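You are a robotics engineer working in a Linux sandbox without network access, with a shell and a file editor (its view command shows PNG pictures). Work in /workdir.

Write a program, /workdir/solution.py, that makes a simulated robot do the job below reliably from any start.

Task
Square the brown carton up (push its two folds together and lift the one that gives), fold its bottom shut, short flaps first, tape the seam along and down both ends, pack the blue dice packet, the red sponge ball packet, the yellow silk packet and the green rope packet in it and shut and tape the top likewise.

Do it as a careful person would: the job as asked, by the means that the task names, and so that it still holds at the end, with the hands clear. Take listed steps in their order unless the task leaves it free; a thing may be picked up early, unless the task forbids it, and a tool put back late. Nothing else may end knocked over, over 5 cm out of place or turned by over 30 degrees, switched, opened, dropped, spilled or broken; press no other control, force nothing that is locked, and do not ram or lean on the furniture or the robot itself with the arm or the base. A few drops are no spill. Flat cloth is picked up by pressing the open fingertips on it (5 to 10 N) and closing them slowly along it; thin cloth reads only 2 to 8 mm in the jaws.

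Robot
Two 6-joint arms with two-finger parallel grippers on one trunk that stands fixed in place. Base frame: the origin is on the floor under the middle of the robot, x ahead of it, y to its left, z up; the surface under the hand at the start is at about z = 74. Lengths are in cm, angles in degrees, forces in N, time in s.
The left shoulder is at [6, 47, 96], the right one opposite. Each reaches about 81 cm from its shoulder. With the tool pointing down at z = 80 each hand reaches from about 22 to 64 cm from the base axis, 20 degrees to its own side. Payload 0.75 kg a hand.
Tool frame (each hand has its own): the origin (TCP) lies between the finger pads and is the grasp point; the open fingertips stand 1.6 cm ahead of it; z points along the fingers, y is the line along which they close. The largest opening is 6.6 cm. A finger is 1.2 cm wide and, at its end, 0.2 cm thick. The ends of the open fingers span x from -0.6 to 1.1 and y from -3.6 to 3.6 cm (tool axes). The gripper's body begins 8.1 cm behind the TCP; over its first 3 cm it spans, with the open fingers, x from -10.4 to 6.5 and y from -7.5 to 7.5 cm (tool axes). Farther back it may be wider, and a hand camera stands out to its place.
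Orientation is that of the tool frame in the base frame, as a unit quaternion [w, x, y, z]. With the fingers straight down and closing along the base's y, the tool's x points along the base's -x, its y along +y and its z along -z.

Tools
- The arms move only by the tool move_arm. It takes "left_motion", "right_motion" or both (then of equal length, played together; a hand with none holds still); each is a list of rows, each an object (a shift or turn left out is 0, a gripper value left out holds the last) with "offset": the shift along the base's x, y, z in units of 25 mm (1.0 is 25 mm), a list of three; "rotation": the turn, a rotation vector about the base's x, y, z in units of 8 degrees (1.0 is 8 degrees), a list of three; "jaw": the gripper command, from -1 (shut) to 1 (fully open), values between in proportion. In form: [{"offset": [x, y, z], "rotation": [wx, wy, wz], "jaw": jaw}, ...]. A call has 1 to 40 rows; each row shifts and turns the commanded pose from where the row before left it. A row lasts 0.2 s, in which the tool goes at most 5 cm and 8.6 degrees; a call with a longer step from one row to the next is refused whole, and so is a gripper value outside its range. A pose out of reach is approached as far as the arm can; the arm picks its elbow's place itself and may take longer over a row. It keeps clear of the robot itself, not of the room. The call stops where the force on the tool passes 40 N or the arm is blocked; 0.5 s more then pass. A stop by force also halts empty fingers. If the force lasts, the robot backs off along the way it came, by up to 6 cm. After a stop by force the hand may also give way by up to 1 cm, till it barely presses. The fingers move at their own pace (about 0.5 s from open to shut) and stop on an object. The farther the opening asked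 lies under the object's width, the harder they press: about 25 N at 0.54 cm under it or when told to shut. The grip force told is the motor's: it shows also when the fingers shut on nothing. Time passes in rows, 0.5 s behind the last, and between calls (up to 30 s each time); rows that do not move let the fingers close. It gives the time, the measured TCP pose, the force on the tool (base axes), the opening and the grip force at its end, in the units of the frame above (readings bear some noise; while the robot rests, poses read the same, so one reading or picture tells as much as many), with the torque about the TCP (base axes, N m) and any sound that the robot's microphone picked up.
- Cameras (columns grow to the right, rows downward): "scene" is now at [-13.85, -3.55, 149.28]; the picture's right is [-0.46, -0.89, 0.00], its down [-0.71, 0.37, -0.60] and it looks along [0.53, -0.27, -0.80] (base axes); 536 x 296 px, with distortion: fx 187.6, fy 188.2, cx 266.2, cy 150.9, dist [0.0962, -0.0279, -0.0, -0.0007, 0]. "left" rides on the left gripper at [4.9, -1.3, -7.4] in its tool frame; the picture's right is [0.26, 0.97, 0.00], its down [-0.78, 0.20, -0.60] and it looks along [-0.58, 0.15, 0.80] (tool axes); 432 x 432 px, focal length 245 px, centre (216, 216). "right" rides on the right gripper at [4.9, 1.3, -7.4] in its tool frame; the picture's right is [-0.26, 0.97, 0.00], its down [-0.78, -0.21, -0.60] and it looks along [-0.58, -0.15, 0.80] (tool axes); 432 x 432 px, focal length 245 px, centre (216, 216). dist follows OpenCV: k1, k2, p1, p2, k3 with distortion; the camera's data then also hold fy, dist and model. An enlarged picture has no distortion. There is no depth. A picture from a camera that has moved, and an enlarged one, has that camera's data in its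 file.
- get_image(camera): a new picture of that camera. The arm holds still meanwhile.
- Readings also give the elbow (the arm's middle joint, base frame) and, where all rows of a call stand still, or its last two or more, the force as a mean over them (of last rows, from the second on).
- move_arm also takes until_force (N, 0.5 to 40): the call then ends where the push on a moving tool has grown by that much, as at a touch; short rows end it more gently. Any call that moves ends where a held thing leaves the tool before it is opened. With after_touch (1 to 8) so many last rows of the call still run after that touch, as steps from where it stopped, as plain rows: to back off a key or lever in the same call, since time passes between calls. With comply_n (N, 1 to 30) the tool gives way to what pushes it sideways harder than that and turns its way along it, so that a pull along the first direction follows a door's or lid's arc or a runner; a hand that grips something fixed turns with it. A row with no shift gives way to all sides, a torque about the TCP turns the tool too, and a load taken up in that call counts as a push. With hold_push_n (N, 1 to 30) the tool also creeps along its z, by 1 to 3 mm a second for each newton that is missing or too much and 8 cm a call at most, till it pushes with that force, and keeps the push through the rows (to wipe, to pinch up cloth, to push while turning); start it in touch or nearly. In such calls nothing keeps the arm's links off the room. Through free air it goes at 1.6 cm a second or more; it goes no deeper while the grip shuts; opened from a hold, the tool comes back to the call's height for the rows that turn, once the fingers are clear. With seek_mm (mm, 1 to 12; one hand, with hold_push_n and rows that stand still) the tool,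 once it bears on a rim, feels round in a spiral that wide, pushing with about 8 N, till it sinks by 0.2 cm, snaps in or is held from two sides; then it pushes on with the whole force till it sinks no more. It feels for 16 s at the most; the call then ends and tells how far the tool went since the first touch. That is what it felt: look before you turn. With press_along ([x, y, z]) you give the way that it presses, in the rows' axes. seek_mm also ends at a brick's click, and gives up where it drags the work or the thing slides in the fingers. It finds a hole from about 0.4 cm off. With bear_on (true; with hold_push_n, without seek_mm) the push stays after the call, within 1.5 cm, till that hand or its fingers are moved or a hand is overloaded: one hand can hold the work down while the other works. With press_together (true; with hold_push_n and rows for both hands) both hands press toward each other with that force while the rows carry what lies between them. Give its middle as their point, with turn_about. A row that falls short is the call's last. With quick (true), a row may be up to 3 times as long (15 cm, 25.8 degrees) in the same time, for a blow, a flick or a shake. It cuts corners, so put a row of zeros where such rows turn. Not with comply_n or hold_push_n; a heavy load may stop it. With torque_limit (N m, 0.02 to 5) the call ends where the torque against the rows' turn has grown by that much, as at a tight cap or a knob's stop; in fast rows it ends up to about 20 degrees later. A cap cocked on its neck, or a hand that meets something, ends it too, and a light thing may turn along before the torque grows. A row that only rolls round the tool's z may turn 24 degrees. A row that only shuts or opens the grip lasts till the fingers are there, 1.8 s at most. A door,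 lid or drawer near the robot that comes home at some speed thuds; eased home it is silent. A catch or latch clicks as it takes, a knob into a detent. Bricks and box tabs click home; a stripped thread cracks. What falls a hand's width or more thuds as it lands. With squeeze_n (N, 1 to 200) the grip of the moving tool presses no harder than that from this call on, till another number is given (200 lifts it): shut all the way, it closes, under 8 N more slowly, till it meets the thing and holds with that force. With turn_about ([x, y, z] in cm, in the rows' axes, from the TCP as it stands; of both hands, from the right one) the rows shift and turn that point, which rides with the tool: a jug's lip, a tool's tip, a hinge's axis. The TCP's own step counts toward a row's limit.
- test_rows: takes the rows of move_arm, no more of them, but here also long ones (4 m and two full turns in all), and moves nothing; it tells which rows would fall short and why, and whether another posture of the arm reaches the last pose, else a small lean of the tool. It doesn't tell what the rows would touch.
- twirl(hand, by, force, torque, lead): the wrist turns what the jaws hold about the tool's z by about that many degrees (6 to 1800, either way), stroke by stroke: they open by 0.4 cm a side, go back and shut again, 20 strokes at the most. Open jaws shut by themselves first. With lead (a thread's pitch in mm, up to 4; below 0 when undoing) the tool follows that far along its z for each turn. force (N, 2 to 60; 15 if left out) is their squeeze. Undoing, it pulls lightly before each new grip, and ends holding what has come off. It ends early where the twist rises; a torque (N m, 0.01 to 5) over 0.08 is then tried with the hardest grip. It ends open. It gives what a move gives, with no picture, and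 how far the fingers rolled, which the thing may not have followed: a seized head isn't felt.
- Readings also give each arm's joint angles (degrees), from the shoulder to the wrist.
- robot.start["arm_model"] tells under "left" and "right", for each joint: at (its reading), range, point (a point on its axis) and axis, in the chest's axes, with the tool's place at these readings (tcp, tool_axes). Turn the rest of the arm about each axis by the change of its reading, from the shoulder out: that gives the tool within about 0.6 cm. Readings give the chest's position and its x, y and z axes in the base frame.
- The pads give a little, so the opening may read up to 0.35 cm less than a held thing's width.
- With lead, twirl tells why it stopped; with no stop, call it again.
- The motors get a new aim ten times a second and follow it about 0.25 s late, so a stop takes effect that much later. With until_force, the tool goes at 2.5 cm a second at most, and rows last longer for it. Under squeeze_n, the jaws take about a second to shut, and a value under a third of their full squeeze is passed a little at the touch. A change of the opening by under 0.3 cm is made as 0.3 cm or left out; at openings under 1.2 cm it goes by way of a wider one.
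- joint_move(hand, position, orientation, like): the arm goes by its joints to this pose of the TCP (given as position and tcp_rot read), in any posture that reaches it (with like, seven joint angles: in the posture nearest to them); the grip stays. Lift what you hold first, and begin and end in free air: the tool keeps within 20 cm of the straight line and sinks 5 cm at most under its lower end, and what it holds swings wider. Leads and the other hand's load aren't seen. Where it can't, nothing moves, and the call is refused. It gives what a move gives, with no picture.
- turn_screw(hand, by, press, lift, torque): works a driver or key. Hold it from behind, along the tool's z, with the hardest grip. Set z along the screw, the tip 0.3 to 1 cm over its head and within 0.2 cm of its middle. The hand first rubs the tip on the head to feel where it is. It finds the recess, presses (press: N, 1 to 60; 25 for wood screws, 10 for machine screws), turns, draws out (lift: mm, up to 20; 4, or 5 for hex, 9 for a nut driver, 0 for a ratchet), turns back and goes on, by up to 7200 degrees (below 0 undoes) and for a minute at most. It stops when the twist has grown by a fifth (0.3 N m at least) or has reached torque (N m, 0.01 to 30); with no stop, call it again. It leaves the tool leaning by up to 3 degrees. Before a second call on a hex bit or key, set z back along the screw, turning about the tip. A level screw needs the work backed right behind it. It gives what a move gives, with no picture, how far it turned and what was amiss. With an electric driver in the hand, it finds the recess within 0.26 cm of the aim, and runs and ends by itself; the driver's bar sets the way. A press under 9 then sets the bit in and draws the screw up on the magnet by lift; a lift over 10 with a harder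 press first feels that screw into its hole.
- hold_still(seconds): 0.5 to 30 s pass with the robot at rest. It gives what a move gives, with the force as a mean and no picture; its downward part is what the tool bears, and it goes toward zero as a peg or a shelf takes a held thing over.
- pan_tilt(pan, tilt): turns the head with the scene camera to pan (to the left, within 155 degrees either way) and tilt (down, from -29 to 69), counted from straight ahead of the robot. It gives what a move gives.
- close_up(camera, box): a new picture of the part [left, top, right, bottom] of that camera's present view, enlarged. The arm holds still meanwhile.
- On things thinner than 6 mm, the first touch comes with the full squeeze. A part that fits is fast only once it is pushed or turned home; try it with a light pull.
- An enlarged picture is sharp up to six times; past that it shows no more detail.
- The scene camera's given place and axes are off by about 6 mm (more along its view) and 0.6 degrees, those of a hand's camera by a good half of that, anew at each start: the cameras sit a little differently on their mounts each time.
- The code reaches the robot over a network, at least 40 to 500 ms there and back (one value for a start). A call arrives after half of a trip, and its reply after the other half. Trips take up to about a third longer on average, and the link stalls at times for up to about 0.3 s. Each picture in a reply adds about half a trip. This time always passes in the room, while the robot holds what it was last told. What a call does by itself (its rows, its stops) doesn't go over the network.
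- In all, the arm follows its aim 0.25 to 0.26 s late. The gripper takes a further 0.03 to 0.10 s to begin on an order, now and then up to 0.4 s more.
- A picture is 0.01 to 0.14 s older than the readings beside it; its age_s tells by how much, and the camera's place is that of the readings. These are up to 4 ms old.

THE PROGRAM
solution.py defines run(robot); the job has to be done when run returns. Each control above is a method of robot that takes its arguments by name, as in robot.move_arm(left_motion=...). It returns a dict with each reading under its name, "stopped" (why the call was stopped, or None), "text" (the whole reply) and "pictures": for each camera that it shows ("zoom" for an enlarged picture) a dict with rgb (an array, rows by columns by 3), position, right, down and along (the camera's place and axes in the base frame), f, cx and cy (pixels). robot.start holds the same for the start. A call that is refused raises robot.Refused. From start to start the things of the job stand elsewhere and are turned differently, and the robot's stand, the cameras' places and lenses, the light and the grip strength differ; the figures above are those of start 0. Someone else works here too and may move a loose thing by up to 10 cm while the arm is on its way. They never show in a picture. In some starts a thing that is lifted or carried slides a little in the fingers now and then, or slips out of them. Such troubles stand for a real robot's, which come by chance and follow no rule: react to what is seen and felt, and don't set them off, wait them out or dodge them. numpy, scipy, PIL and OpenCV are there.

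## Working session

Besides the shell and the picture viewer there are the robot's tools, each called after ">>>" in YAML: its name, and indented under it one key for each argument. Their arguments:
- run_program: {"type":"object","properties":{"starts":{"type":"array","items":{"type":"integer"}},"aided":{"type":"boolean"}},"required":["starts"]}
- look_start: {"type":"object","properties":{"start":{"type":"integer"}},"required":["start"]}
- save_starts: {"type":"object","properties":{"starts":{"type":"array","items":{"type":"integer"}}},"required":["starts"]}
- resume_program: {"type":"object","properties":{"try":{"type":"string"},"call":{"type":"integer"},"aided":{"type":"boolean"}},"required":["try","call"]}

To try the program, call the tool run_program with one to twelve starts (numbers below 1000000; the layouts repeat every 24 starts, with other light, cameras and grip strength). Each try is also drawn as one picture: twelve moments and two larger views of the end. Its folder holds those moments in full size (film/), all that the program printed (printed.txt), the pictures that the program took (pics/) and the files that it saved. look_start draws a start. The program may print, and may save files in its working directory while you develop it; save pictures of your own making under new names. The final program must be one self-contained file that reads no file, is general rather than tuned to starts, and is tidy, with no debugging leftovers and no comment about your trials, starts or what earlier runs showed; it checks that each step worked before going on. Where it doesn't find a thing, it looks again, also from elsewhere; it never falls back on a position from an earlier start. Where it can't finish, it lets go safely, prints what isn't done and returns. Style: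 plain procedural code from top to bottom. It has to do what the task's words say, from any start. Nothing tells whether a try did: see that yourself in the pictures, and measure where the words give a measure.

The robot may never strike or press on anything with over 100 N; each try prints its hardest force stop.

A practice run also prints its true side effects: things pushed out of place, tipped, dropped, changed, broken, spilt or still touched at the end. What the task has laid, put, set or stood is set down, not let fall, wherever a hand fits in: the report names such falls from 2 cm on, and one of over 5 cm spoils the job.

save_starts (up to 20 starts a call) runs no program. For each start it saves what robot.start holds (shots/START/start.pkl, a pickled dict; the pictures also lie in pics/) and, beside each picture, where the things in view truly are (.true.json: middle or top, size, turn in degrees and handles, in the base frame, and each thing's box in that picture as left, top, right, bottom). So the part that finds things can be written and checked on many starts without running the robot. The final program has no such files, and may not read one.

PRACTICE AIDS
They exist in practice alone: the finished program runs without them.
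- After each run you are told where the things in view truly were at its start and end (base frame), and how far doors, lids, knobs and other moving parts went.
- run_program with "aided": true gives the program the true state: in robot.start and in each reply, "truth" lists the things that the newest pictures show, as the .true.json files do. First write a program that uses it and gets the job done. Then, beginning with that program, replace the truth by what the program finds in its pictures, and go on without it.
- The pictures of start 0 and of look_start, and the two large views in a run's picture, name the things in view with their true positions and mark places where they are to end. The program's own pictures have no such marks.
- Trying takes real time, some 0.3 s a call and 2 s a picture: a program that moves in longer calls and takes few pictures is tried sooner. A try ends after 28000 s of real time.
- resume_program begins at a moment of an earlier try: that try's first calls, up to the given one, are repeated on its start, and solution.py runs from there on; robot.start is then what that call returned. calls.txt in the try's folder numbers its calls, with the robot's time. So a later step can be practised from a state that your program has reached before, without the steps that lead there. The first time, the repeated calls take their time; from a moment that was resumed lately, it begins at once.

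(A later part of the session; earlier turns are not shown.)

```bash
cd /workdir; cat src/20_see.py
```

```text
# ---------------------------------------------------------------- finding things in pictures

# Length, width and height of each packet.
PACKETS = {'blue': (8.5, 4.2, 2.8), 'red': (7.8, 4.6, 3.8), 'yellow': (11, 3.6, 2.4), 'green': (9.5, 4, 3.4)}
TRAY_FLOOR = TABLE + 0.6


def block(x, y, z):
    return np.array([(a, b, c) for a in x for b in y for c in z], float)


def drum(x, y, radius, z):
    return np.array([vec(x, y, c) + heading(a) * radius for a in range(0, 360, 15) for c in z])


# The tape gun in its own axes: x from the handle to the roller, z along the roll's axis.
GUN_HANDLE = block((-15.35, -3.3), (-2.9, -0.7), (-1.5, 1.5))
GUN_HUB = drum(3.5, 0.75, 3.7, (2.5,))
GUN_ROLL = drum(3.5, 0.75, 5.5, (-2.4, 2.4))
GUN_ROLLER = vec(14.1, -5.0, 0)
GUN_TAPE = np.vstack([drum(14.1, -5.0, 1.25, (-2.4, 2.4)), block((7.6,), (4.4,), (-2.4, 2.4))])
GUN_HEIGHT = TABLE + 2.9


def colours(rgb):
    """Maps of what each pixel of a picture looks like, mostly from 0 to 1."""
    logs = np.log(cv2.GaussianBlur(rgb.astype(np.float32), (0, 0), 0.7) + 4)
    r, b = logs[..., 0] - logs[..., 1], logs[..., 2] - logs[..., 1]
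    light = np.log(rgb.astype(np.float32).sum(-1) + 12)

    def over(v, width=0.2):
        return np.clip(0.5 + v / width, 0, 1)

    def unprinted(v):
        return cv2.morphologyEx(v, cv2.MORPH_CLOSE, cv2.getStructuringElement(cv2.MORPH_ELLIPSE, (11, 11)))

    wood = S.get('wood', vec(0.24, -0.45))
    unlike = np.hypot(r - wood[0], b - wood[1])
    return {'blue packet': unprinted(over(b - r - 0.4)),
            'red packet': unprinted(over(r + b - 0.35) * over(r - 0.3)),
            'yellow packet': unprinted(over(-0.95 - b, 0.4) * over(0.38 - r, 0.1)),
            'green packet': unprinted(over(-0.22 - r) * over(-0.1 - b)),
            'red': over(r - 0.68),
            'orange': over(r - wood[0] - 0.1, 0.1) * over(wood[1] - 0.15 - b, 0.15),
            'robot': over(0.25 - np.hypot(r, b), 0.1) * over(S.get('glow', 5.7) - 0.5 - light),
            'other': np.clip(unlike / 0.25, 0, 1),
            'card': np.clip((r + b - wood.sum()) / 0.07, -1, 2) * over(0.2 - unlike, 0.1),
            'slot': np.clip(cv2.morphologyEx(light, cv2.MORPH_BLACKHAT, np.ones((11, 11))) / 0.5, 0, 1),
            'light': light, 'r': r, 'b': b}


def sample(image, uv):
    return ndimage.map_coordinates(image, [uv[..., 1], uv[..., 0]], order=1, mode='nearest')


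def plan_view(cam, image, middle, half, cell):
    """A map of the picture laid out on the level plane through middle: rows along x, columns along y."""
    x, y = np.mgrid[-half[0]:half[0] + 1, -half[1]:half[1] + 1] * cell
    uv = project(cam, middle + np.stack([x, y, 0 * x], -1)).astype(np.float32)
    return cv2.remap(np.float32(image), uv[..., 0], uv[..., 1], cv2.INTER_LINEAR, borderMode=cv2.BORDER_REPLICATE)


def match(cam, model, middle, reach, yaws, cell):
    """The place near middle and the turn at which a model fits a picture best, and how well.

    The model lists (map, weight, convex solids): inside the solids' outline that map is high.
    """
    maps = colours(cam['rgb'])
    size = max(np.linalg.norm(s, axis=1).max() for _, _, solids in model for s in solids)
    half = int(1.2 * size / cell) + 10
    span = (np.ones(2) * reach / cell).astype(int)
    views = [plan_view(cam, maps[name], middle, span + half, cell) for name, _, _ in model]
    best = None, None, -np.inf
    for yaw in yaws:
        score = 0
        for view, (_, weight, solids) in zip(views, model):
            mask = np.zeros((2 * half + 1,) * 2, np.uint8)
            for solid in solids:
                rays = middle + solid @ rot(Z, yaw).T - cam['place']
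                shadow = cam['place'] + rays * (middle[2] - cam['place'][2]) / rays[:, 2:] - middle
                corners = np.round((shadow[:, 1::-1] / cell + half) * 16).astype(np.int32)
                cv2.fillConvexPoly(mask, cv2.convexHull(corners), 255, cv2.LINE_AA, 4)
            mask = mask.astype(np.float32) / 255
            band = mask - cv2.GaussianBlur(mask, (0, 0), 4)
            score = score + cv2.matchTemplate(view, band, cv2.TM_CCORR) * weight / (band * mask).sum()
        if score.max() > best[2]:
            at = np.unravel_index(score.argmax(), score.shape) - span
            best = middle + vec(*at, 0) * cell, float(yaw), float(score.max())
    return best


def silhouette(cam, solids):
    """How much of each pixel some convex solids cover."""
    mask = np.zeros(cam['rgb'].shape[:2], np.uint8)
    for solid in solids:
        corners = np.round(project(cam, solid) * 16).astype(np.int32)
        cv2.fillConvexPoly(mask, cv2.convexHull(corners), 255, cv2.LINE_AA, 4)
    return mask.astype(np.float32) / 255


def climb(score, x, steps, rounds=9):
    """Goes uphill from x in random directions, in steps that shrink from round to round."""
    chance, best = np.random.default_rng(0), score(x)
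    for size in np.geomspace(1, 0.06, rounds):
        for _ in range(14 * len(x)):
            step = chance.normal(size=len(x)) * steps * size * (chance.random(len(x)) < 0.6)
            for trial in (x + step, x - step):
                value = score(trial)
                if value > best:
                    x, best = trial, value
                    break
    return x, best


def locate(model, middle, reach, yaws, half, least):
    """Finds a model in a wide picture and measures it in a close one. None if it is not there."""
    cam = look_at(middle, min(34, half + 0.6 * np.max(reach)))
    place, yaw, _ = match(cam, model, middle, reach, yaws, 0.4)
    place, yaw, _ = match(cam, model, place, 3, yaw + np.arange(-9, 10, 3), 0.2)
    if np.max(reach) > 6:
        cam = look_at(place, half)
    place, yaw, score = match(cam, model, place, 1.5, yaw + np.arange(-4, 4.1, 1), 0.12)
    return (place, yaw) if score > least else None


def flat_model():
    slots = [block((-3.75, -3.25), (5.1 * s, 12.4 * s), (0.4,)) for s in (1, -1)]
    crease = block((-3.75, -3.25), (-4.5, 4.5), (0.4,))
    sheet = block((-18.5, 18.5), (-12.45, 12.45), (-0.5, 0))
    return [('card', 0.6, [sheet]), ('slot', 0.5, slots), ('slot', -0.3, [crease])]


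def gun_model():
    return [('red', 0.7, [GUN_HANDLE, GUN_HUB]), ('orange', 0.3, [GUN_ROLL])]


def packet_model(name):
    return [(name + ' packet', 1, [block(*[(-v / 2, v / 2) for v in PACKETS[name]])])]


def tray_model():
    return [('other', 1, [block((-9.9, 9.9), (-12.9, 12.9), (0,))])]


def find_flat():
    """The middle of the flat carton and the heading from its left fold to its right one."""
    return locate(flat_model(), vec(45, -18, TABLE + 0.7), (18, 28), range(0, 360, 6), 19, 0.3)


def find_gun():
    return locate(gun_model(), vec(47, -42, GUN_HEIGHT), (22, 28), range(0, 360, 10), 14, 0.4)


def gun_near(place, yaw):
    """The gun as the right hand's camera sees it from above its handle, or None."""
    cam = hand_view('right')
    model = [('red', 1, [GUN_HANDLE])]
    found, yaw, _ = match(cam, model, place, 3, yaw + np.arange(-6, 7, 3), 0.2)
    found, yaw, score = match(cam, model, found, 1, yaw + np.arange(-2, 2.1), 0.12)
    log('     score', round(score, 2))
    return (found, yaw) if score > 0.45 and norm(found - place) < 2.5 else None


def gun_lies_at(place, yaw):
    """Whether the gun's roll still shows at its place, with a hand over its handle."""
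    model = [('red', 0.5, [GUN_HUB]), ('orange', 0.5, [GUN_ROLL])]
    found, _, score = match(look_at(place, 14), model, place, 5, [yaw], 0.2)
    return score < 0.25 or norm(found - place) < 1.3


def find_packet(name, middle, reach, floor):
    """A packet's middle and the heading of its length."""
    middle = level(middle, floor + PACKETS[name][2] / 2)
    return locate(packet_model(name), middle, reach, range(0, 180, 12), 10, 0.3)


def find_table_edge(cam):
    """The x at which the table's top begins."""
    middle = vec(30, -20, TABLE)
    maps = colours(cam['rgb'])
    other, light = (np.median(plan_view(cam, maps[k], middle, (24, 40), 0.5), axis=1) for k in ('other', 'light'))
    off = np.flatnonzero((other > 0.7) | (light < np.median(light[-10:]) - 0.6))
    return middle[0] + 0.5 * (off[-1] - 23) if len(off) else middle[0] - 12
```

```bash
cd /workdir; cat src/25_seebox.py src/50_flat.py
```

```text
# ---------------------------------------------------------------- finding the box

# The box is known by the middle of its rim, the heading of its length, the skew of its short walls and
# how far its four upper flaps are folded in: far short, near short, left long, right long.
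RIM_UPSIDE_DOWN = TABLE + 17.6
RIM_UPRIGHT = TABLE + 10.3
SLANTS = 16


def line_maps(rgb):
    """For each slant of a line in the picture, how plainly an edge of that slant runs through each pixel."""
    maps = colours(rgb)
    layers = np.dstack([maps['light'], 2 * maps['r'], 2 * maps['b']])
    y, x = np.mgrid[-10:11, -10:11]
    steps = []
    for a in np.arange(SLANTS) * 180 / SLANTS:
        along, across = x * cosd(a) + y * sind(a), y * cosd(a) - x * sind(a)
        kernel = across * np.exp(-(along / 4.5) ** 2 / 2 - (across / 0.9) ** 2 / 2)
        steps.append(np.linalg.norm(cv2.filter2D(layers, -1, kernel / np.abs(kernel).sum()), axis=2))
    steps = np.array(steps)
    plain = steps ** 2 / (steps ** 2 + (3 * np.median(steps)) ** 2)
    clear = 1 - cv2.dilate(cv2.medianBlur(maps['robot'], 5), np.ones((7, 7)))
    return (plain - 0.6 * ndimage.gaussian_filter(plain, (0, 7, 7)) - 0.1) * clear


def panels(box):
    """The middles and the two half sides of the four walls and the four upper flaps."""
    u, w = heading(box['yaw']), heading(box['yaw'] + 90)
    rim, up, depth = box['rim'], Z, box['rim'][2] - TABLE
    if box['lying']:
        rim, up, w, depth = level(rim - w * 5.05, TABLE + 0.2 + 7.65 * cosd(box['skew'])), -w, Z, 17.5
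    v = w * cosd(box['skew']) + u * sind(box['skew'])
    out = u * cosd(box['skew']) - w * sind(box['skew'])
    hinges = rim + np.array([u * 11.2, u * -11.2, v * 7.65, v * -7.65])
    halves = np.array([v * 7.65] * 2 + [u * 11.2] * 2)
    flaps = 3.7 * (np.outer(cosd(box['flaps']), up) - sind(box['flaps'])[:, None] * [out, -out, w, -w])
    if box.get('strip'):
        flaps[2:] *= 0.71
    return (np.vstack([hinges - up * depth / 2, hinges + flaps - np.outer((0.35, 0.35, 0, 0), up)]),
            np.vstack([halves, halves * 0.975]), np.vstack([[up * depth / 2] * 4, flaps]))


def box_edges(cam, box):
    """Points along the edges of the box that a camera sees, their slant in the picture and their weight."""
    middles, a, b = panels(box)
    t = np.linspace(-0.9, 0.9, 10)[:, None, None]
    points = np.array([middles + a + b * t, middles - a + b * t, middles + b + a * t, middles - b + a * t])
    steps = np.diff(project(cam, points[:, [0, -1]]), axis=1) / 9
    weights = np.ones((4, 10, 8)) * np.linalg.norm(steps, axis=-1)
    weights[:2, :, :4] *= 0.5
    weights[2, :, :4] *= np.minimum(1, 0.1 + np.abs(box['flaps']) / 45)
    weights[3, :, 4:] = 0
    weights[..., 4:6] *= min(box['flaps'][2:]) < 75
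    slants = np.round(np.arctan2(steps[..., 1], steps[..., 0]) * SLANTS / np.pi).astype(int) % SLANTS
    rays, normals = points.reshape(-1, 3) - cam['place'], np.cross(a, b)
    reach = ((middles - cam['place']) * normals).sum(1) / (rays @ normals.T + 1e-9)
    hidden = reach < 0.997
    for side in (a, b):
        hidden &= np.abs(reach * (rays @ side.T) - ((middles - cam['place']) * side).sum(1)) < (side ** 2).sum(1)
    shown = ~hidden.any(1) & (weights.ravel() > 0)
    return points.reshape(-1, 3)[shown], np.repeat(slants, 10, axis=1).ravel()[shown], weights.ravel()[shown]


def fit_box(cam, expected, reach, turn, bent):
    """The box that explains a picture best within a reach and a turn of the expected one, and how well.

    bent lists the flaps that may stand far from their expected angle.
    """
    sharp = line_maps(cam['rgb'])
    soft = ndimage.gaussian_filter(sharp, (0, 1.6, 1.6))
    scale = 100 * cam['f'] / norm(expected['rim'] - cam['place'])
    shut = min(expected['flaps'][2:]) > 75
    doubt = vec(6, 6, 20, 3 if expected['taped'] else 15, *[25 if k in bent else 4 for k in range(4)])

    def changed(x):
        return dict(expected, rim=expected['rim'] + level(x, 0), yaw=expected['yaw'] + x[2],
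                    skew=expected['skew'] + x[3], flaps=expected['flaps'] + x[4:] * [not shut, not shut, 1, 1])

    def score(x, lines=soft):
        points, slants, weights = box_edges(cam, changed(x))
        uv = project(cam, points)
        fit = ndimage.map_coordinates(lines, [slants, uv[:, 1], uv[:, 0]], order=1) @ weights
        return fit / scale - 0.02 * np.log1p((x / doubt) ** 2).sum()

    shifts = np.array([(x, y, 0) for x in np.arange(-reach, reach + 0.1, 0.6) for y in np.arange(-reach, reach + 0.1, 0.5)])
    rough = []
    for yaw in np.arange(-turn, turn + 1, 3):
        for skew in [0] if expected['taped'] or shut else range(-20, 21, 4):
            x = vec(0, 0, yaw, skew - expected['skew'], 0, 0, 0, 0)
            points, slants, weights = box_edges(cam, changed(x))
            uv = np.clip(np.round(project(cam, points + shifts[:, None])).astype(int), 0, np.array(soft.shape[:0:-1]) - 1)
            x[:2] = shifts[(soft[slants, uv[..., 1], uv[..., 0]] @ weights).argmax(), :2]
            rough.append(x)
    fits = []
    for x in sorted(rough, key=score)[-5:]:
        for k in range(4, 8):
            angles = np.arange(-60, 121, 4) - expected['flaps'][k - 4]
            x = max((np.r_[x[:k], a, x[k + 1:]] for a in [0, *angles]), key=score)
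        x, _ = climb(score, x, vec(0.5, 0.5, 2, 3, 4, 4, 4, 4), 2)
        fits.append(climb(lambda x: score(x, sharp), x, vec(0.25, 0.25, 1, 1.5, 3, 3, 3, 3), 3))
    x, fit = max(fits, key=lambda f: f[1])
    return changed(x), fit


def find_box(box, bent=()):
    """The box as the scene camera shows it, if it is in about the given state; else None."""
    for turn in (15, 9, 9):
        cam = look_at(level(box['rim'], box['rim'][2] - 3), 22)
        found, fit = fit_box(cam, box, 10 if turn > 9 else 3, turn, bent)
        if norm(found['rim'] - box['rim']) < 5 and abs(found['yaw'] - box['yaw']) < turn - 2:
            break
        box = dict(box, rim=found['rim'], yaw=found['yaw'])
    least = 0.22 if S['busy'] else 0.33 if min(box['flaps'][2:]) > 75 else 0.5
    return dict(found, fit=fit) if fit > least else None


def likeliest_box(*states):
    """The box in the first of some states if that fits plainly, or else in the one that fits best."""
    found = []
    for state in states:
        found += filter(None, [find_box(state)])
        if found and found[0]['fit'] > 0.7:
            break
    return max(found, key=lambda box: box['fit'], default=None)


def see_box(*bent):
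    S['box'] = insist('the box as it should stand now', find_box, S['box'], bent)


# ---------------------------------------------------------------- making room

def outline(place, yaw, x, y):
    """Points round a level rectangle."""
    corners = np.array([(x[0], y[0], 0), (x[1], y[0], 0), (x[1], y[1], 0), (x[0], y[1], 0)], float)
    sides = [np.linspace(a, b, 12, endpoint=False) for a, b in zip(corners, np.roll(corners, -1, 0))]
    return place + np.vstack(sides) @ rot(Z, yaw).T


def gun_points(place, yaw):
    return place + np.vstack([GUN_ROLL, GUN_HANDLE, GUN_ROLLER, GUN_ROLLER / 2]) @ rot(Z, yaw).T


def clearance(points, place, yaw, half):
    """How far the nearest point lies outside a level rectangle; below 0 inside it."""
    over = np.abs((points - place) @ rot(Z, yaw))[:, :2] - half
    return (np.linalg.norm(np.maximum(over, 0), axis=1) + np.minimum(over.max(1), 0)).min()


def survey():
    """Finds the table's edge, the packets, the tray and the gun."""
    cam = look_at(vec(45, -15, TABLE), 34)
    maps = colours(cam['rgb'])
    S['wood'] = vec(*[np.median(plan_view(cam, maps[k], vec(45, -25, TABLE), (30, 80), 0.5)) for k in 'rb'])
    S['glow'] = np.median(plan_view(cam, maps['light'], vec(45, -25, TABLE), (30, 80), 0.5))
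    S['edge'] = find_table_edge(cam)
    S['gun'] = S['gun home'] = insist('the tape gun', find_gun)
    S['packets'] = {name: insist(f'the {name} packet', find_packet, name, vec(46, 10, 0), (24, 26), TRAY_FLOOR)
                    for name in PACKETS}
    middle = level(np.mean([place for place, _ in S['packets'].values()], 0), TRAY_FLOOR)
    yaw = S['packets']['yellow'][1] + np.arange(-18, 19, 6)
    S['tray place'] = insist('the tray', locate, tray_model(), middle, 5, yaw, 16, 0.1)
    S['tray'] = outline(*S['tray place'], (-10.5, 10.5), (-13.5, 13.5))


def insist(what, find, *args):
    """Looks for a thing, and once more with the hands out of the way."""
    found = find(*args)
    if found is None:
        park(*[h for h in HANDS if h not in S['busy']])
        found = find(*args)
    if found is None:
        raise Trouble(f'I cannot find {what}')
    return found


def slide_gun(goal, goal_yaw):
    """Slides the tape gun over the table by its handle."""
    for _ in range(3):
        place, yaw = S['gun'] = insist('the tape gun', find_gun)
        if norm(place - goal) < 1.5 and abs(wrap(yaw - goal_yaw)) < 8:
            return

        def grip(t):
            a = yaw + wrap(goal_yaw - yaw) * t
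            return place + (goal - place) * t + rot(Z, a) @ vec(-7, -1.8, 0), tilted(heading(a), 0)

        travel(right=raised(grip(0), 12) + (6.0,))
        come_down(6, right=grip(0))
        jaws('right', 0, 4)
        if gap('right') > 1:
            follow(right=[grip(t) for t in (0.3, 0.6, 0.9, 1, 1)], mask=FLAT, step=1)
        jaws('right', 6)
        relax('right')
        park('right')
    S['gun'] = insist('the tape gun', find_gun)


def make_room():
    """Slides the gun to the right where the carton needs its place or the wrist could not take it."""
    place, yaw = S['gun']
    place = vec(np.clip(place[0], 42, 56), min(place[1], S['tray'][:, 1].min() - 52), place[2])
    S['gun rest'] = place, bearing(place - shoulder('right')) + 22
    if norm(place - S['gun'][0]) > 2 or not -8 < wrap(yaw - S['gun rest'][1]) < 25:
        slide_gun(*S['gun rest'])
    S['gun rest'] = S['gun']


# ---------------------------------------------------------------- squaring the carton up

FLAT_HALF = vec(18.6, 12.5)


def fold_finger(u, tilt):
    """Axes of a hand at a fold: it closes along u and leans that way, with the camera's mount out of the way."""
    return pointing(u * sind(tilt) - Z * cosd(tilt), np.cross(u, Z))


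def flat_penalty(place, yaw, things, packets):
    """How badly a flat carton at this place suits the hands that square it up; 0 is good."""
    u = heading(yaw)
    fold = level(place - u * 18.6, TABLE)
    faults = [1.5 - clearance(things, place, yaw, FLAT_HALF),
              -clearance(things, place, yaw, (21.5, 4.5)),
              -clearance(packets, fold, yaw, (7.5, 12.5)),
              strain('left', *tool_at(fold + u, fold_finger(u, 27))) + 1,
              S['edge'] + 6.5 - fold[0], 35 - fold[0], fold[0] - S['edge'] - 25, ((place + u * 18.6)[0] - 42) / 3,
              (abs(wrap(yaw + 90)) - 8) / 4]
    return np.maximum(faults, 0).sum()


def drag_flat(place, yaw, goal, goal_yaw, things):
    """Drags the flat carton under the open fingertips. It only turns while it slides, so the way zigzags."""
    turn = np.clip(wrap(goal_yaw - yaw), -110, 110)
    roll = wrap(yaw + turn / 2 + 90, 180, 20) - yaw - turn / 2
    legs = int(abs(turn) / 10) + 1
    way = []
    for k in range(legs + 1):
        p, a = place + (goal - place) * k / legs, yaw + turn * k / legs
        if 0 < k < legs:
            p = max((p + vec(2.5 * (-1) ** k, d, 0) for d in (0, -1, 1, -2, 2, -4, 4, -6, 6)),
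                    key=lambda q: min(2, clearance(things, q, a, FLAT_HALF)))
        way.append(tool_at(level(p, TABLE + 1), tilted(heading(a + roll), 0)))
    travel(right=raised(way[0], 9) + (6.6,))
    come_down(right=raised(way[0], 1))
    height = aim('right')[0][2] - way[0][0][2]
    follow(right=[raised(w, height) for w in way[:1] + way + way[-1:]], mask=FLAT, gain=0.5, cap=2,
           step=0.8, turn=3, still=3, hold_push_n=8)
    park('right')


def place_flat():
    """Brings the flat carton to where both hands reach its folds."""
    things = np.vstack([S['tray'], gun_points(*S['gun'])])
    packets = np.vstack([outline(p, a, (-PACKETS[n][0] / 2, PACKETS[n][0] / 2), (-2, 2))
                         for n, (p, a) in S['packets'].items()])
    place, yaw = insist('the flat carton', find_flat)
    goals = [(vec(x, y, place[2]), a) for x in range(34, 48) for y in range(-38, -8) for a in (-97, -93, -89, -84)]
    goal, goal_yaw = min(goals, key=lambda g: 0.005 * norm(g[0] - place) + sum(
        flat_penalty(g[0] + vec(d, d, 0), g[1], things, packets) for d in (-0.7, 0.7)))
    for _ in range(5):
        if flat_penalty(place, yaw, things, packets) < flat_penalty(goal, goal_yaw, things, packets) + 0.6:
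            break
        drag_flat(place, yaw, goal, goal_yaw, things)
        place, yaw = insist('the flat carton', find_flat)
    return place, yaw


def push_folds(place, yaw, squeeze):
    """Pushes the two folds together, lifts the right one and bends the tube past square, as it springs back.

    The carton only gives when it is pushed between its two layers. So each hand leans on the table
    with one edge of its fingertips, which holds the other edge at the height of the fold.
    Gives the middle of the tube, or None if it stayed flat.
    """
    u = heading(yaw)
    edges = {'left': TIPS - vec(0, 0.2, 0), 'right': TIPS + vec(0, 1.2, 0)}

    def tip(h):
        return pose(h)[0] + pose(h)[1] @ edges[h]

    def span():
        return norm(tip('right') - tip('left'))

    def lag():
        return (pose('right')[0] - aim('right')[0]) @ u

    def press(push, rise):
        for _ in range(12):
            if force('right') @ u > push or lag() > 5 or span() < 36:
                break
            shift(right=Z * rise - u * 0.6, step=0.4, still=1)

    left = tool_at(level(place - u * 19.8, TABLE), fold_finger(u, 27), edges['left'])
    right = tool_at(level(place + u * 20.2, TABLE + 0.9), fold_finger(u, -22), edges['right'])
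    travel(left=raised(left, 12) + (0,), right=raised(right, 12) + (2.0,))
    come_down(left=raised(left, 1.8), right=raised(right, 1.8))
    touch_down('left', 3.5, 12)
    touch_down('right', 3.5, 20)
    shift(left=-Z * 0.5, step=0.5)
    for _ in range(6):
        if (tip('left') - place) @ u > -18.8:
            break
        shift(left=u * 0.8, step=0.4, still=1)
    press(14, 0)
    flat = span()
    DBG('pressed', flat, lag())
    shift(right=Z * 2, step=0.5)
    press(squeeze, 0.15)
    hinges = {'left': tip('left') + u * 22.3, 'right': level(tip('left') + u * (flat - 15), TABLE + 0.3)}
    DBG('squeezed', flat - span(), lag())

    def right_at(slope, radius):
        spot = hinges['right'] + (u * cosd(slope) + Z * sind(slope)) * radius
        return tool_at(spot, fold_finger(u, np.interp(slope, (38, 84), (-22, -12))), edges['right'])

    def left_at(slope, radius, tilt):
        spot = hinges['left'] + (Z * sind(slope) - u * cosd(slope)) * radius
        return tool_at(spot, fold_finger(u, tilt), edges['left'])

    def both(*points):
        return {'left': [left_at(*w[:3]) for w in points], 'right': [right_at(*w[3:]) for w in points]}

    move(right=[raised(aim('right'), 1.5), right_at(28, 14.4 - lag() * 0.6), right_at(41, 13.8)], step=0.5)
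    DBG(40, flat - span())
    gave = flat > 36 and 0.6 < flat - span() < 4
    if gave:
        follow(**both((6, 21.3, 29, 46, 14.1), (9, 21.3, 40, 54, 14.3), (15, 21.6, 52, 68, 14.5),
                      (22, 21.8, 58, 84, 14.7), (29, 22, 60, 97, 14.8), (34, 22, 62, 105, 14.8)),
               mask=Z, cap=2.5, step=0.6, turn=2)
        DBG(135, span())
        call('hold_still', seconds=25)
        move(**both((28, 22.3, 58, 95, 15), (17, 22.3, 52, 86, 15), (9, 22.3, 41, 80, 15.2), (4, 22.8, 32, 72, 17)),
             step=0.8, turn=3)
        DBG('back')
    else:
        move(right=[right_at(a, 14.5) for a in (25, 12, 4)], step=0.8)
    shift(left=Z - u * 2.5, right=u * 2, step=0.8)
    shift(left=Z * 12 - u * 8, right=Z * 3 + u * 3)
    park(*HANDS)
    return level(hinges['right'] - u * 11.2, TABLE) if gave else None


def square_up():
    for squeeze in (25, 28, 31, 22, 28, 31):
        place, yaw = place_flat()
        middle = push_folds(place, yaw, squeeze)
        if middle is not None:
            S['box'] = find_box({'rim': level(middle, TABLE + 7.85), 'yaw': wrap(yaw, 360, -90), 'skew': 0.0,
                                 'flaps': np.zeros(4), 'lying': True, 'taped': False})
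            if S['box']:
                return
    raise Trouble('the carton stays flat')
```

```bash
cd /workdir; cat src/60_box.py src/90_run.py
```

```text
# ---------------------------------------------------------------- handling the box

# Headings of the box's length: across the robot for the short flaps and for packing, away from it for the rest.
ACROSS, AWAY = -86.0, -10.0
BOX_HALF = vec(11.4, 7.8)


def box_axes():
    """The middle of the box's rim, the direction of its length and the one across it."""
    u = heading(S['box']['yaw'])
    return S['box']['rim'], u, np.cross(Z, u)


def upright():
    return S['box']['rim'][2] < RIM_UPRIGHT + 3


def work_place(yaw):
    """Where the box stands clear of the tray and as near as can be to the middle of both hands' reach."""
    def cost(p):
        faults = [2.5 - clearance(S['tray'], p, yaw, BOX_HALF),
                  S['edge'] - outline(p, yaw, (-11.4, 11.4), (-7.8, 7.8))[:, 0].min()]
        return np.maximum(faults, 0).sum() + 0.05 * norm(p - vec(41, -16, 0))

    return min((vec(x, y, 0) for x in np.arange(39, 44, 0.5) for y in np.arange(-26, -15, 0.5)), key=cost)


def raise_tube():
    """Takes the lying tube by its upper bottom flap and stands it on its top flaps."""
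    middle, u, w = box_axes()
    middle, goal = level(middle, TABLE + 7.85), work_place(ACROSS)

    def hold(angle, along, lift=2.5):
        t = angle / 90
        B = rot(Z, wrap(ACROSS - S['box']['yaw']) * t ** 3) @ rot(-u, angle)
        place = middle + (goal - middle) * vec(t, t ** 3, 0)
        place[2] = TABLE + 12.45 * sind(angle) + 7.85 * cosd(angle) + lift * min(1, 2 * t)
        return place + B @ (u * along - w * 10.8 + Z * 7.65), B @ rot(-u, max(0, 22 - angle)) @ pointing(w, u)

    along = min(np.arange(-6, 3.1), key=lambda k: abs(k) / 4 + max(0, *[strain('right', *hold(a, k)) + 1 for a in (0, 90)]))
    p, R = hold(0, along)
    travel(right=[(p + Z * 18 - w * 3, hold(60, along)[1], 6.6), (p - w * 5.5 + Z * 4, R)])
    follow(right=[(p - w * k + Z * k * 0.37, R) for k in (5, 4, 2, 0)], step=1, still=1)
    jaws('right', 0, 5)
    move(right=[hold(a, along) for a in range(10, 91, 10)], step=1.5, turn=5)
    DBG('up')
    follow(right=[hold(90, along, lift) for lift in (2.5, 2.5, 1.3, 0.2)], mask=FLAT, step=0.6, still=1)
    DBG('down')
    jaws('right', 4)
    shift(right=Z * 6)
    park('right')
    return dict(S['box'], rim=level(goal, RIM_UPSIDE_DOWN), yaw=ACROSS, lying=False)


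def stand_up():
    for _ in range(3):
        S['box'] = insist('the opened carton', likeliest_box, raise_tube(), S['box'])
        if not S['box']['lying']:
            return
    raise Trouble('the carton does not stay on its end')


def move_box(goal, goal_yaw, lift, true_up=0.0):
    """Takes the standing box by its right-hand long flap to a place and a heading, and slides that side on by true_up."""
    rim, u, w = box_axes()
    turn = wrap(goal_yaw - S['box']['yaw'])
    flare = max(0, -S['box']['flaps'][3])
    out, up = (Z * cosd(a) - w * sind(a) for a in (flare, min(flare, 15)))
    hinge = -heading(S['box']['yaw'] + 90 - S['box']['skew']) * 7.65

    def held(t, height, side):
        B = rot(Z, turn * t)
        return rim + (goal - rim) * FLAT * t + B @ (hinge + up * 6.2) + Z * height, B @ pointing(-up, u * side)

    side = easiest('right', (-1, 1), lambda k: [held(t, 0, k) for t in np.linspace(0, 1, 7)])

    def hold(t, height):
        return held(t, height, side)

    R = hold(0, 0)[1]
    travel(right=(rim + hinge + out * 11.2 + Z * 4, R, 4.5))
    follow(right=[(rim + hinge + out * (6.2 + k), R) for k in (5, 4, 1.5, 0)], step=1, still=1)
    jaws('right', 0, 4)
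    if lift:
        follow(right=[hold(t, lift) for t in (0, 0.25, 0.5, 0.75, 1, 1)] + [hold(1, lift / 2), hold(1, 0)],
               mask=FLAT, step=1, turn=5)
        DBG('carried')
    if true_up:
        shift(right=heading(goal_yaw) * true_up + Z * 0.4, step=0.4, still=2)
        DBG('trued')
    jaws('right', 4)
    relax('right')
    shift(right=rot(Z, turn) @ out * 5 + Z * 2)
    park('right')
    S['box'].update(rim=level(goal, rim[2]), yaw=goal_yaw)
    see_box()


def place_box(yaw):
    """Brings the box to the work place at a heading, and trues it up while its walls are still loose."""
    goal = work_place(yaw)
    for _ in range(5):
        box = S['box']
        loose = not upright() and box['flaps'][0] < 45
        if norm((goal - box['rim']) * FLAT) > 2 or abs(wrap(yaw - box['yaw'])) > 6:
            move_box(goal, yaw, 0.3 if S['packed'] else 3)
        elif loose and abs(box['skew']) > 4:
            move_box(box['rim'], box['yaw'], 0, 15.3 * sind(box['skew']) + 0.5 * np.sign(box['skew']))
        else:
            return


def push_short_flaps():
    """Folds both short flaps in at once, so that the box stays put."""
    rim, u, w = box_axes()

    def at(h, tilt, angle, radius, off=0.3):
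        n = SIDE[h] * heading(S['box']['yaw'] - S['box']['skew'] * np.interp(angle, (16, 48), (1, 0)))
        spot = rim - Z * 0.3 - u * SIDE[h] * 11.2 + rot(np.cross(Z, n), angle) @ (Z * radius - n * off)
        return tool_at(spot, tilted(n, tilt), finger_front(0) if angle > 50 else finger_back(0)) + (6,)

    tilts = {h: easiest(h, range(41, 54, 2), lambda t: [at(h, t, 112, 4.2)]) for h in HANDS}
    travel(**{h: at(h, tilts[h], 0, 13, 3) for h in HANDS})
    come_down(**{h: at(h, tilts[h], 0, 5.7, 1.8) for h in HANDS})
    DBG('short', tilts)
    for angles in ((0, 8, 16), (26, 37, 48), (60, 72, 84), (98, 112)):
        follow(**{h: [at(h, tilts[h], a, np.interp(a, (0, 60, 90), (5.7, 4.6, 4.2))) for a in angles] for h in HANDS},
               point=TIPS, step=0.7, turn=3)
        DBG(angles[-1])
    shift(left=Z * 6, right=Z * 6, step=1.5)
    shift(left=Z * 6 - u * 8, right=Z * 8 + u * 5)
    park(*HANDS)
    S['box']['flaps'][:2] = 62
    see_box(0, 1)


def fold_short_flaps():
    for _ in range(3):
        place_box(ACROSS)
        push_short_flaps()
        if min(S['box']['flaps'][:2]) > 40:
            return
    raise Trouble('the short flaps do not stay folded')


def tuck(end):
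    """Bends a short flap far down between the jaws, so that it springs back no higher than level."""
    rim, u, w = box_axes()
    packed = bool(S['packed'])

    def at(inside, height, jaw):
        return tool_at(rim + u * end * (11.2 - inside) + Z * height, tilted(w, 10)) + (jaw,)

    travel(right=at(1.5, 10, 6.6))
    come_down(right=at(1.5, 3, 6.6), point=TIPS)
    follow(right=[at(1.5, z, 6.6) for z in (0, -2.5, -3.6)], point=TIPS, step=0.8)
    DBG('in')
    move(right=(aim('right')[0] + u * end * 1.2, aim('right')[1], 1), step=0.3, still=6, squeeze_n=10 if packed else 200)
    DBG('tucked')
    if packed:
        call('hold_still', seconds=20)
        DBG('held')
    move(right=(aim('right')[0] - u * end * 2.5, aim('right')[1], 6), step=0.8, still=1, squeeze_n=200)
    DBG('open')
    shift(right=Z * 14, step=1.5)
    S['box']['flaps'][0 if end > 0 else 1] = 86 if packed else 96


def tuck_short_flaps():
    for attempt in range(4):
        place_box(AWAY)
        ends = [end for end, angle in zip((1, -1), S['box']['flaps']) if angle < 70 or attempt == 0]
        if not ends:
            return
        for end in ends:
            tuck(end)
        park('right')
        see_box(0, 1)
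    raise Trouble('the short flaps spring back too far')


def hold_top(along, aside, opening, push):
    """Presses the left fingertips on the folded long flaps and leaves them there."""
    rim, u, w = box_axes()
    spot = rim + u * along + w * aside

    def at(height, tilt):
        return tool_at(spot + Z * (height + 0.2), tilted(heading(-75 if aside else -64), tilt), finger_front(0)) + (opening,)

    tilt = easiest('left', range(50, 65, 2), lambda t: [at(2, t)])
    travel(left=at(9, tilt))
    follow(left=[at(z, tilt) for z in (7, 6, 5, 4, 3, 2, 1, 0.3)], point=TIPS, gain=0.6, step=0.6)
    bear_down('left', push)
    S['box']['flaps'][:] = 90
    S['busy'].add('left')


def leave_top():
    let_up('left')
    park('left')
    S['busy'].discard('left')


def push_long_flaps():
    """Folds both long flaps in and leaves the left hand holding them down.

    The empty box would tip, so its flaps are pushed at once. The packed one would slide, so one hand stays it.
    """
    rim, u, w = box_axes()
    axes = {'left': tilted(heading(-78), 52), 'right': tilted(w, 48)}

    def at(h, inside, height):
        return tool_at(rim + u + w * SIDE[h] * (7.6 - inside) + Z * (height + 0.2), axes[h]) + (0,)

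    def lead(hands, *points):
        follow(**{h: [at(h, *p) for p in points] for h in hands}, point=TIPS, gain=0.6, step=0.7)
        DBG(points[-1])

    out = -2.5 + 5 * np.tan(np.radians(min(0, *S['box']['flaps'][2:])))
    fold = [(x, 5) for x in np.arange(out + 1.5, -0.5, 1.2)] + [
        (0, 5), (0.8, 5), (1.6, 5), (2.4, 4.9), (3.1, 4.5), (3.7, 3.8), (4.2, 3), (4.5, 2), (4.5, 1), (4.5, 0.2), (4.5, -0.3)]
    travel(**{h: at(h, out - 1.5, 11) for h in HANDS})
    come_down(**{h: at(h, out, 5) for h in HANDS}, point=TIPS)
    if upright():
        lead(['left'], (out, 2), (-2.5, -0.3), (-1.3, -0.8), (-0.6, -0.8))
        lead(['right'], *fold)
        lead(['left'], (-2.5, -0.3), (out, 2), (out, 5), (out, 5), *fold)
    else:
        lead(HANDS, *fold)
    shift(left=Z * 4 + w * 1.5, step=1)
    shift(left=Z * 4)
    hold_top(-4.5, 0, 6.6, 18)
    DBG('held')
    shift(right=Z * 4 - w, step=1)
    shift(right=Z * 6 - w * 8)
    park('right')


def fold_long_flaps():
    for _ in range(3):
        push_long_flaps()
        shut, ajar = find_box(S['box']), find_box(dict(S['box'], flaps=vec(90, 90, 50, 50)), (2, 3))
        box = ajar if not shut or ajar and ajar['fit'] > shut['fit'] + 0.05 else shut
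        if box and min(box['flaps'][2:]) > 80:
            S['box'] = box
            return
        leave_top()
        S['box']['flaps'][2:] = 50
        see_box(0, 1, 2, 3)
    raise Trouble('the long flaps do not lie flat')


def turn_over():
    """Lifts the box between the open fingertips of both hands and turns it the right way up."""
    rim, u, w = box_axes()
    middle = level(rim, TABLE + 10.8)
    lag = {h: np.zeros(3) for h in HANDS}
    twist = {h: np.eye(3) for h in HANDS}

    def at(h, roll, tilt, height, off=0.0):
        return tool_at(middle + Z * height + w * SIDE[h] * (7.85 + off), tilted(-w * SIDE[h], tilt, roll * SIDE[h])) + (6.6,)

    def carry(*points):
        """Both hands have to stay on one axis and square to the walls, or the box slips."""
        for point in points:
            goals = {h: at(h, *point) for h in HANDS}
            move(**{h: (g[0] + lag[h], twist[h] @ g[1]) for h, g in goals.items()}, step=1, turn=6, still=1,
                 hold_push_n=9, press_together=True)
            for h, g in goals.items():
                p, R = pose(h)
                miss = g[0] - p
                lag[h] = np.clip(lag[h] + 0.7 * (miss - w * (miss @ w)), -5, 5)
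                twist[h] = turned(0.6 * rotvec(g[1] @ R.T)) @ twist[h]
            DBG_FLIP(point, goals)
        DBG(points[-1])

    travel(**{h: at(h, 180, 55, 17, 5) for h in HANDS})
    come_down(8, **{h: at(h, 180, 55, 0, 1.8) for h in HANDS}, point=TIPS)
    shift(left=-w * 2.3, right=w * 2.3, step=0.5, still=2)
    lag.update({h: aim(h)[0] - at(h, 180, 55, 0)[0] for h in HANDS})
    carry(*[(180, 55, 0)] * 3)
    carry((180, 64, 2.5), (180, 74, 5), (180, 83, 7.5), (180, 90, 9), (180, 90, 9))
    carry(*[(roll, 90, 9) for roll in range(200, 361, 20)])
    carry((0, 83, 6), (0, 74, 2), (0, 64, -1), (0, 56, -2.5), (0, 54, -3.8))
    shift(left=w * 5, right=-w * 5, step=0.7)
    shift(left=w * 3 + Z * 16, right=Z * 16 - w * 3, step=2)
    park(*HANDS)
    S['box'].update(rim=level(rim, RIM_UPRIGHT), flaps=np.zeros(4), skew=0.0, strip=False)
    see_box()


def spread_long_flaps():
    """Bends both long flaps outward at once, to let a hand into the box."""
    rim, u, w = box_axes()
    axes = {'left': tilted(heading(-80), 40), 'right': tilted(w, 42)}

    def at(h, angle, above=0.1):
        edge = rim + w * SIDE[h] * (7.65 + 7.4 * sind(angle)) + Z * (7.4 * cosd(angle) + above)
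        return tool_at(edge, axes[h], finger_front(3)) + (0,)

    travel(**{h: at(h, -8, 6) for h in HANDS})
    come_down(3, **{h: at(h, -8, 0.7) for h in HANDS}, point=TIPS)
    follow(**{h: [at(h, a) for a in np.linspace(0, 58, 8)] for h in HANDS}, gain=0.6, step=0.7)
    DBG('spread')
    relax(*HANDS)
    shift(left=Z * 7, right=Z * 7, step=1.5)
    park(*HANDS)
    S['box']['flaps'][2:] = -33
    see_box(2, 3)


# ---------------------------------------------------------------- the job

def begin(robot):
    S.update(robot=robot, reply=robot.start, lens=np.zeros(6), offsets={h: np.zeros(6) for h in HANDS}, busy=set(),
             crept=set(), packed=set())
    S['aim'] = {h: reading(h) for h in HANDS}
    park(*HANDS)
    call('pan_tilt', pan=-15, tilt=48)
    S['scene'] = call('get_image', camera='scene')['pictures']['scene']


def shut_flaps():
    fold_short_flaps()
    tuck_short_flaps()
    fold_long_flaps()


def let_go():
    """Lays down what the hands hold and takes them clear."""
    if 'right' in S['busy']:
        shift(right=Z * (108 - pose('right')[0][2]), step=1.5)
        put_gun_back()
    relax(*HANDS)
    for h in HANDS:
        jaws(h, 6.6, squeeze_n=200)
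    park(*HANDS)


def run(robot):
    steps = [('finding the things', (calibrate, survey, make_room)),
             ('squaring the carton up', (square_up, stand_up)),
             ('folding its bottom shut', (shut_flaps,)),
             ('taping its bottom', (tape_seam,)),
             ('packing it', (turn_over, spread_long_flaps, pack)),
             ('folding its top shut', (shut_flaps,)),
             ('taping its top', (tape_seam,))]
    begin(robot)
    try:
        while steps:
            for action in steps[0][1]:
                action()
            steps.pop(0)
    except (Trouble, robot.Refused) as trouble:
        print(f'Stopped, as {trouble}. Not done:', ', '.join(what for what, _ in steps))
        with suppress(Trouble, robot.Refused):
            let_go()
    try:
        if 'gun home' in S:
            slide_gun(*S['gun home'])
    except (Trouble, robot.Refused) as trouble:
        print(f'The tape gun is not back at its place, as {trouble}.')
```

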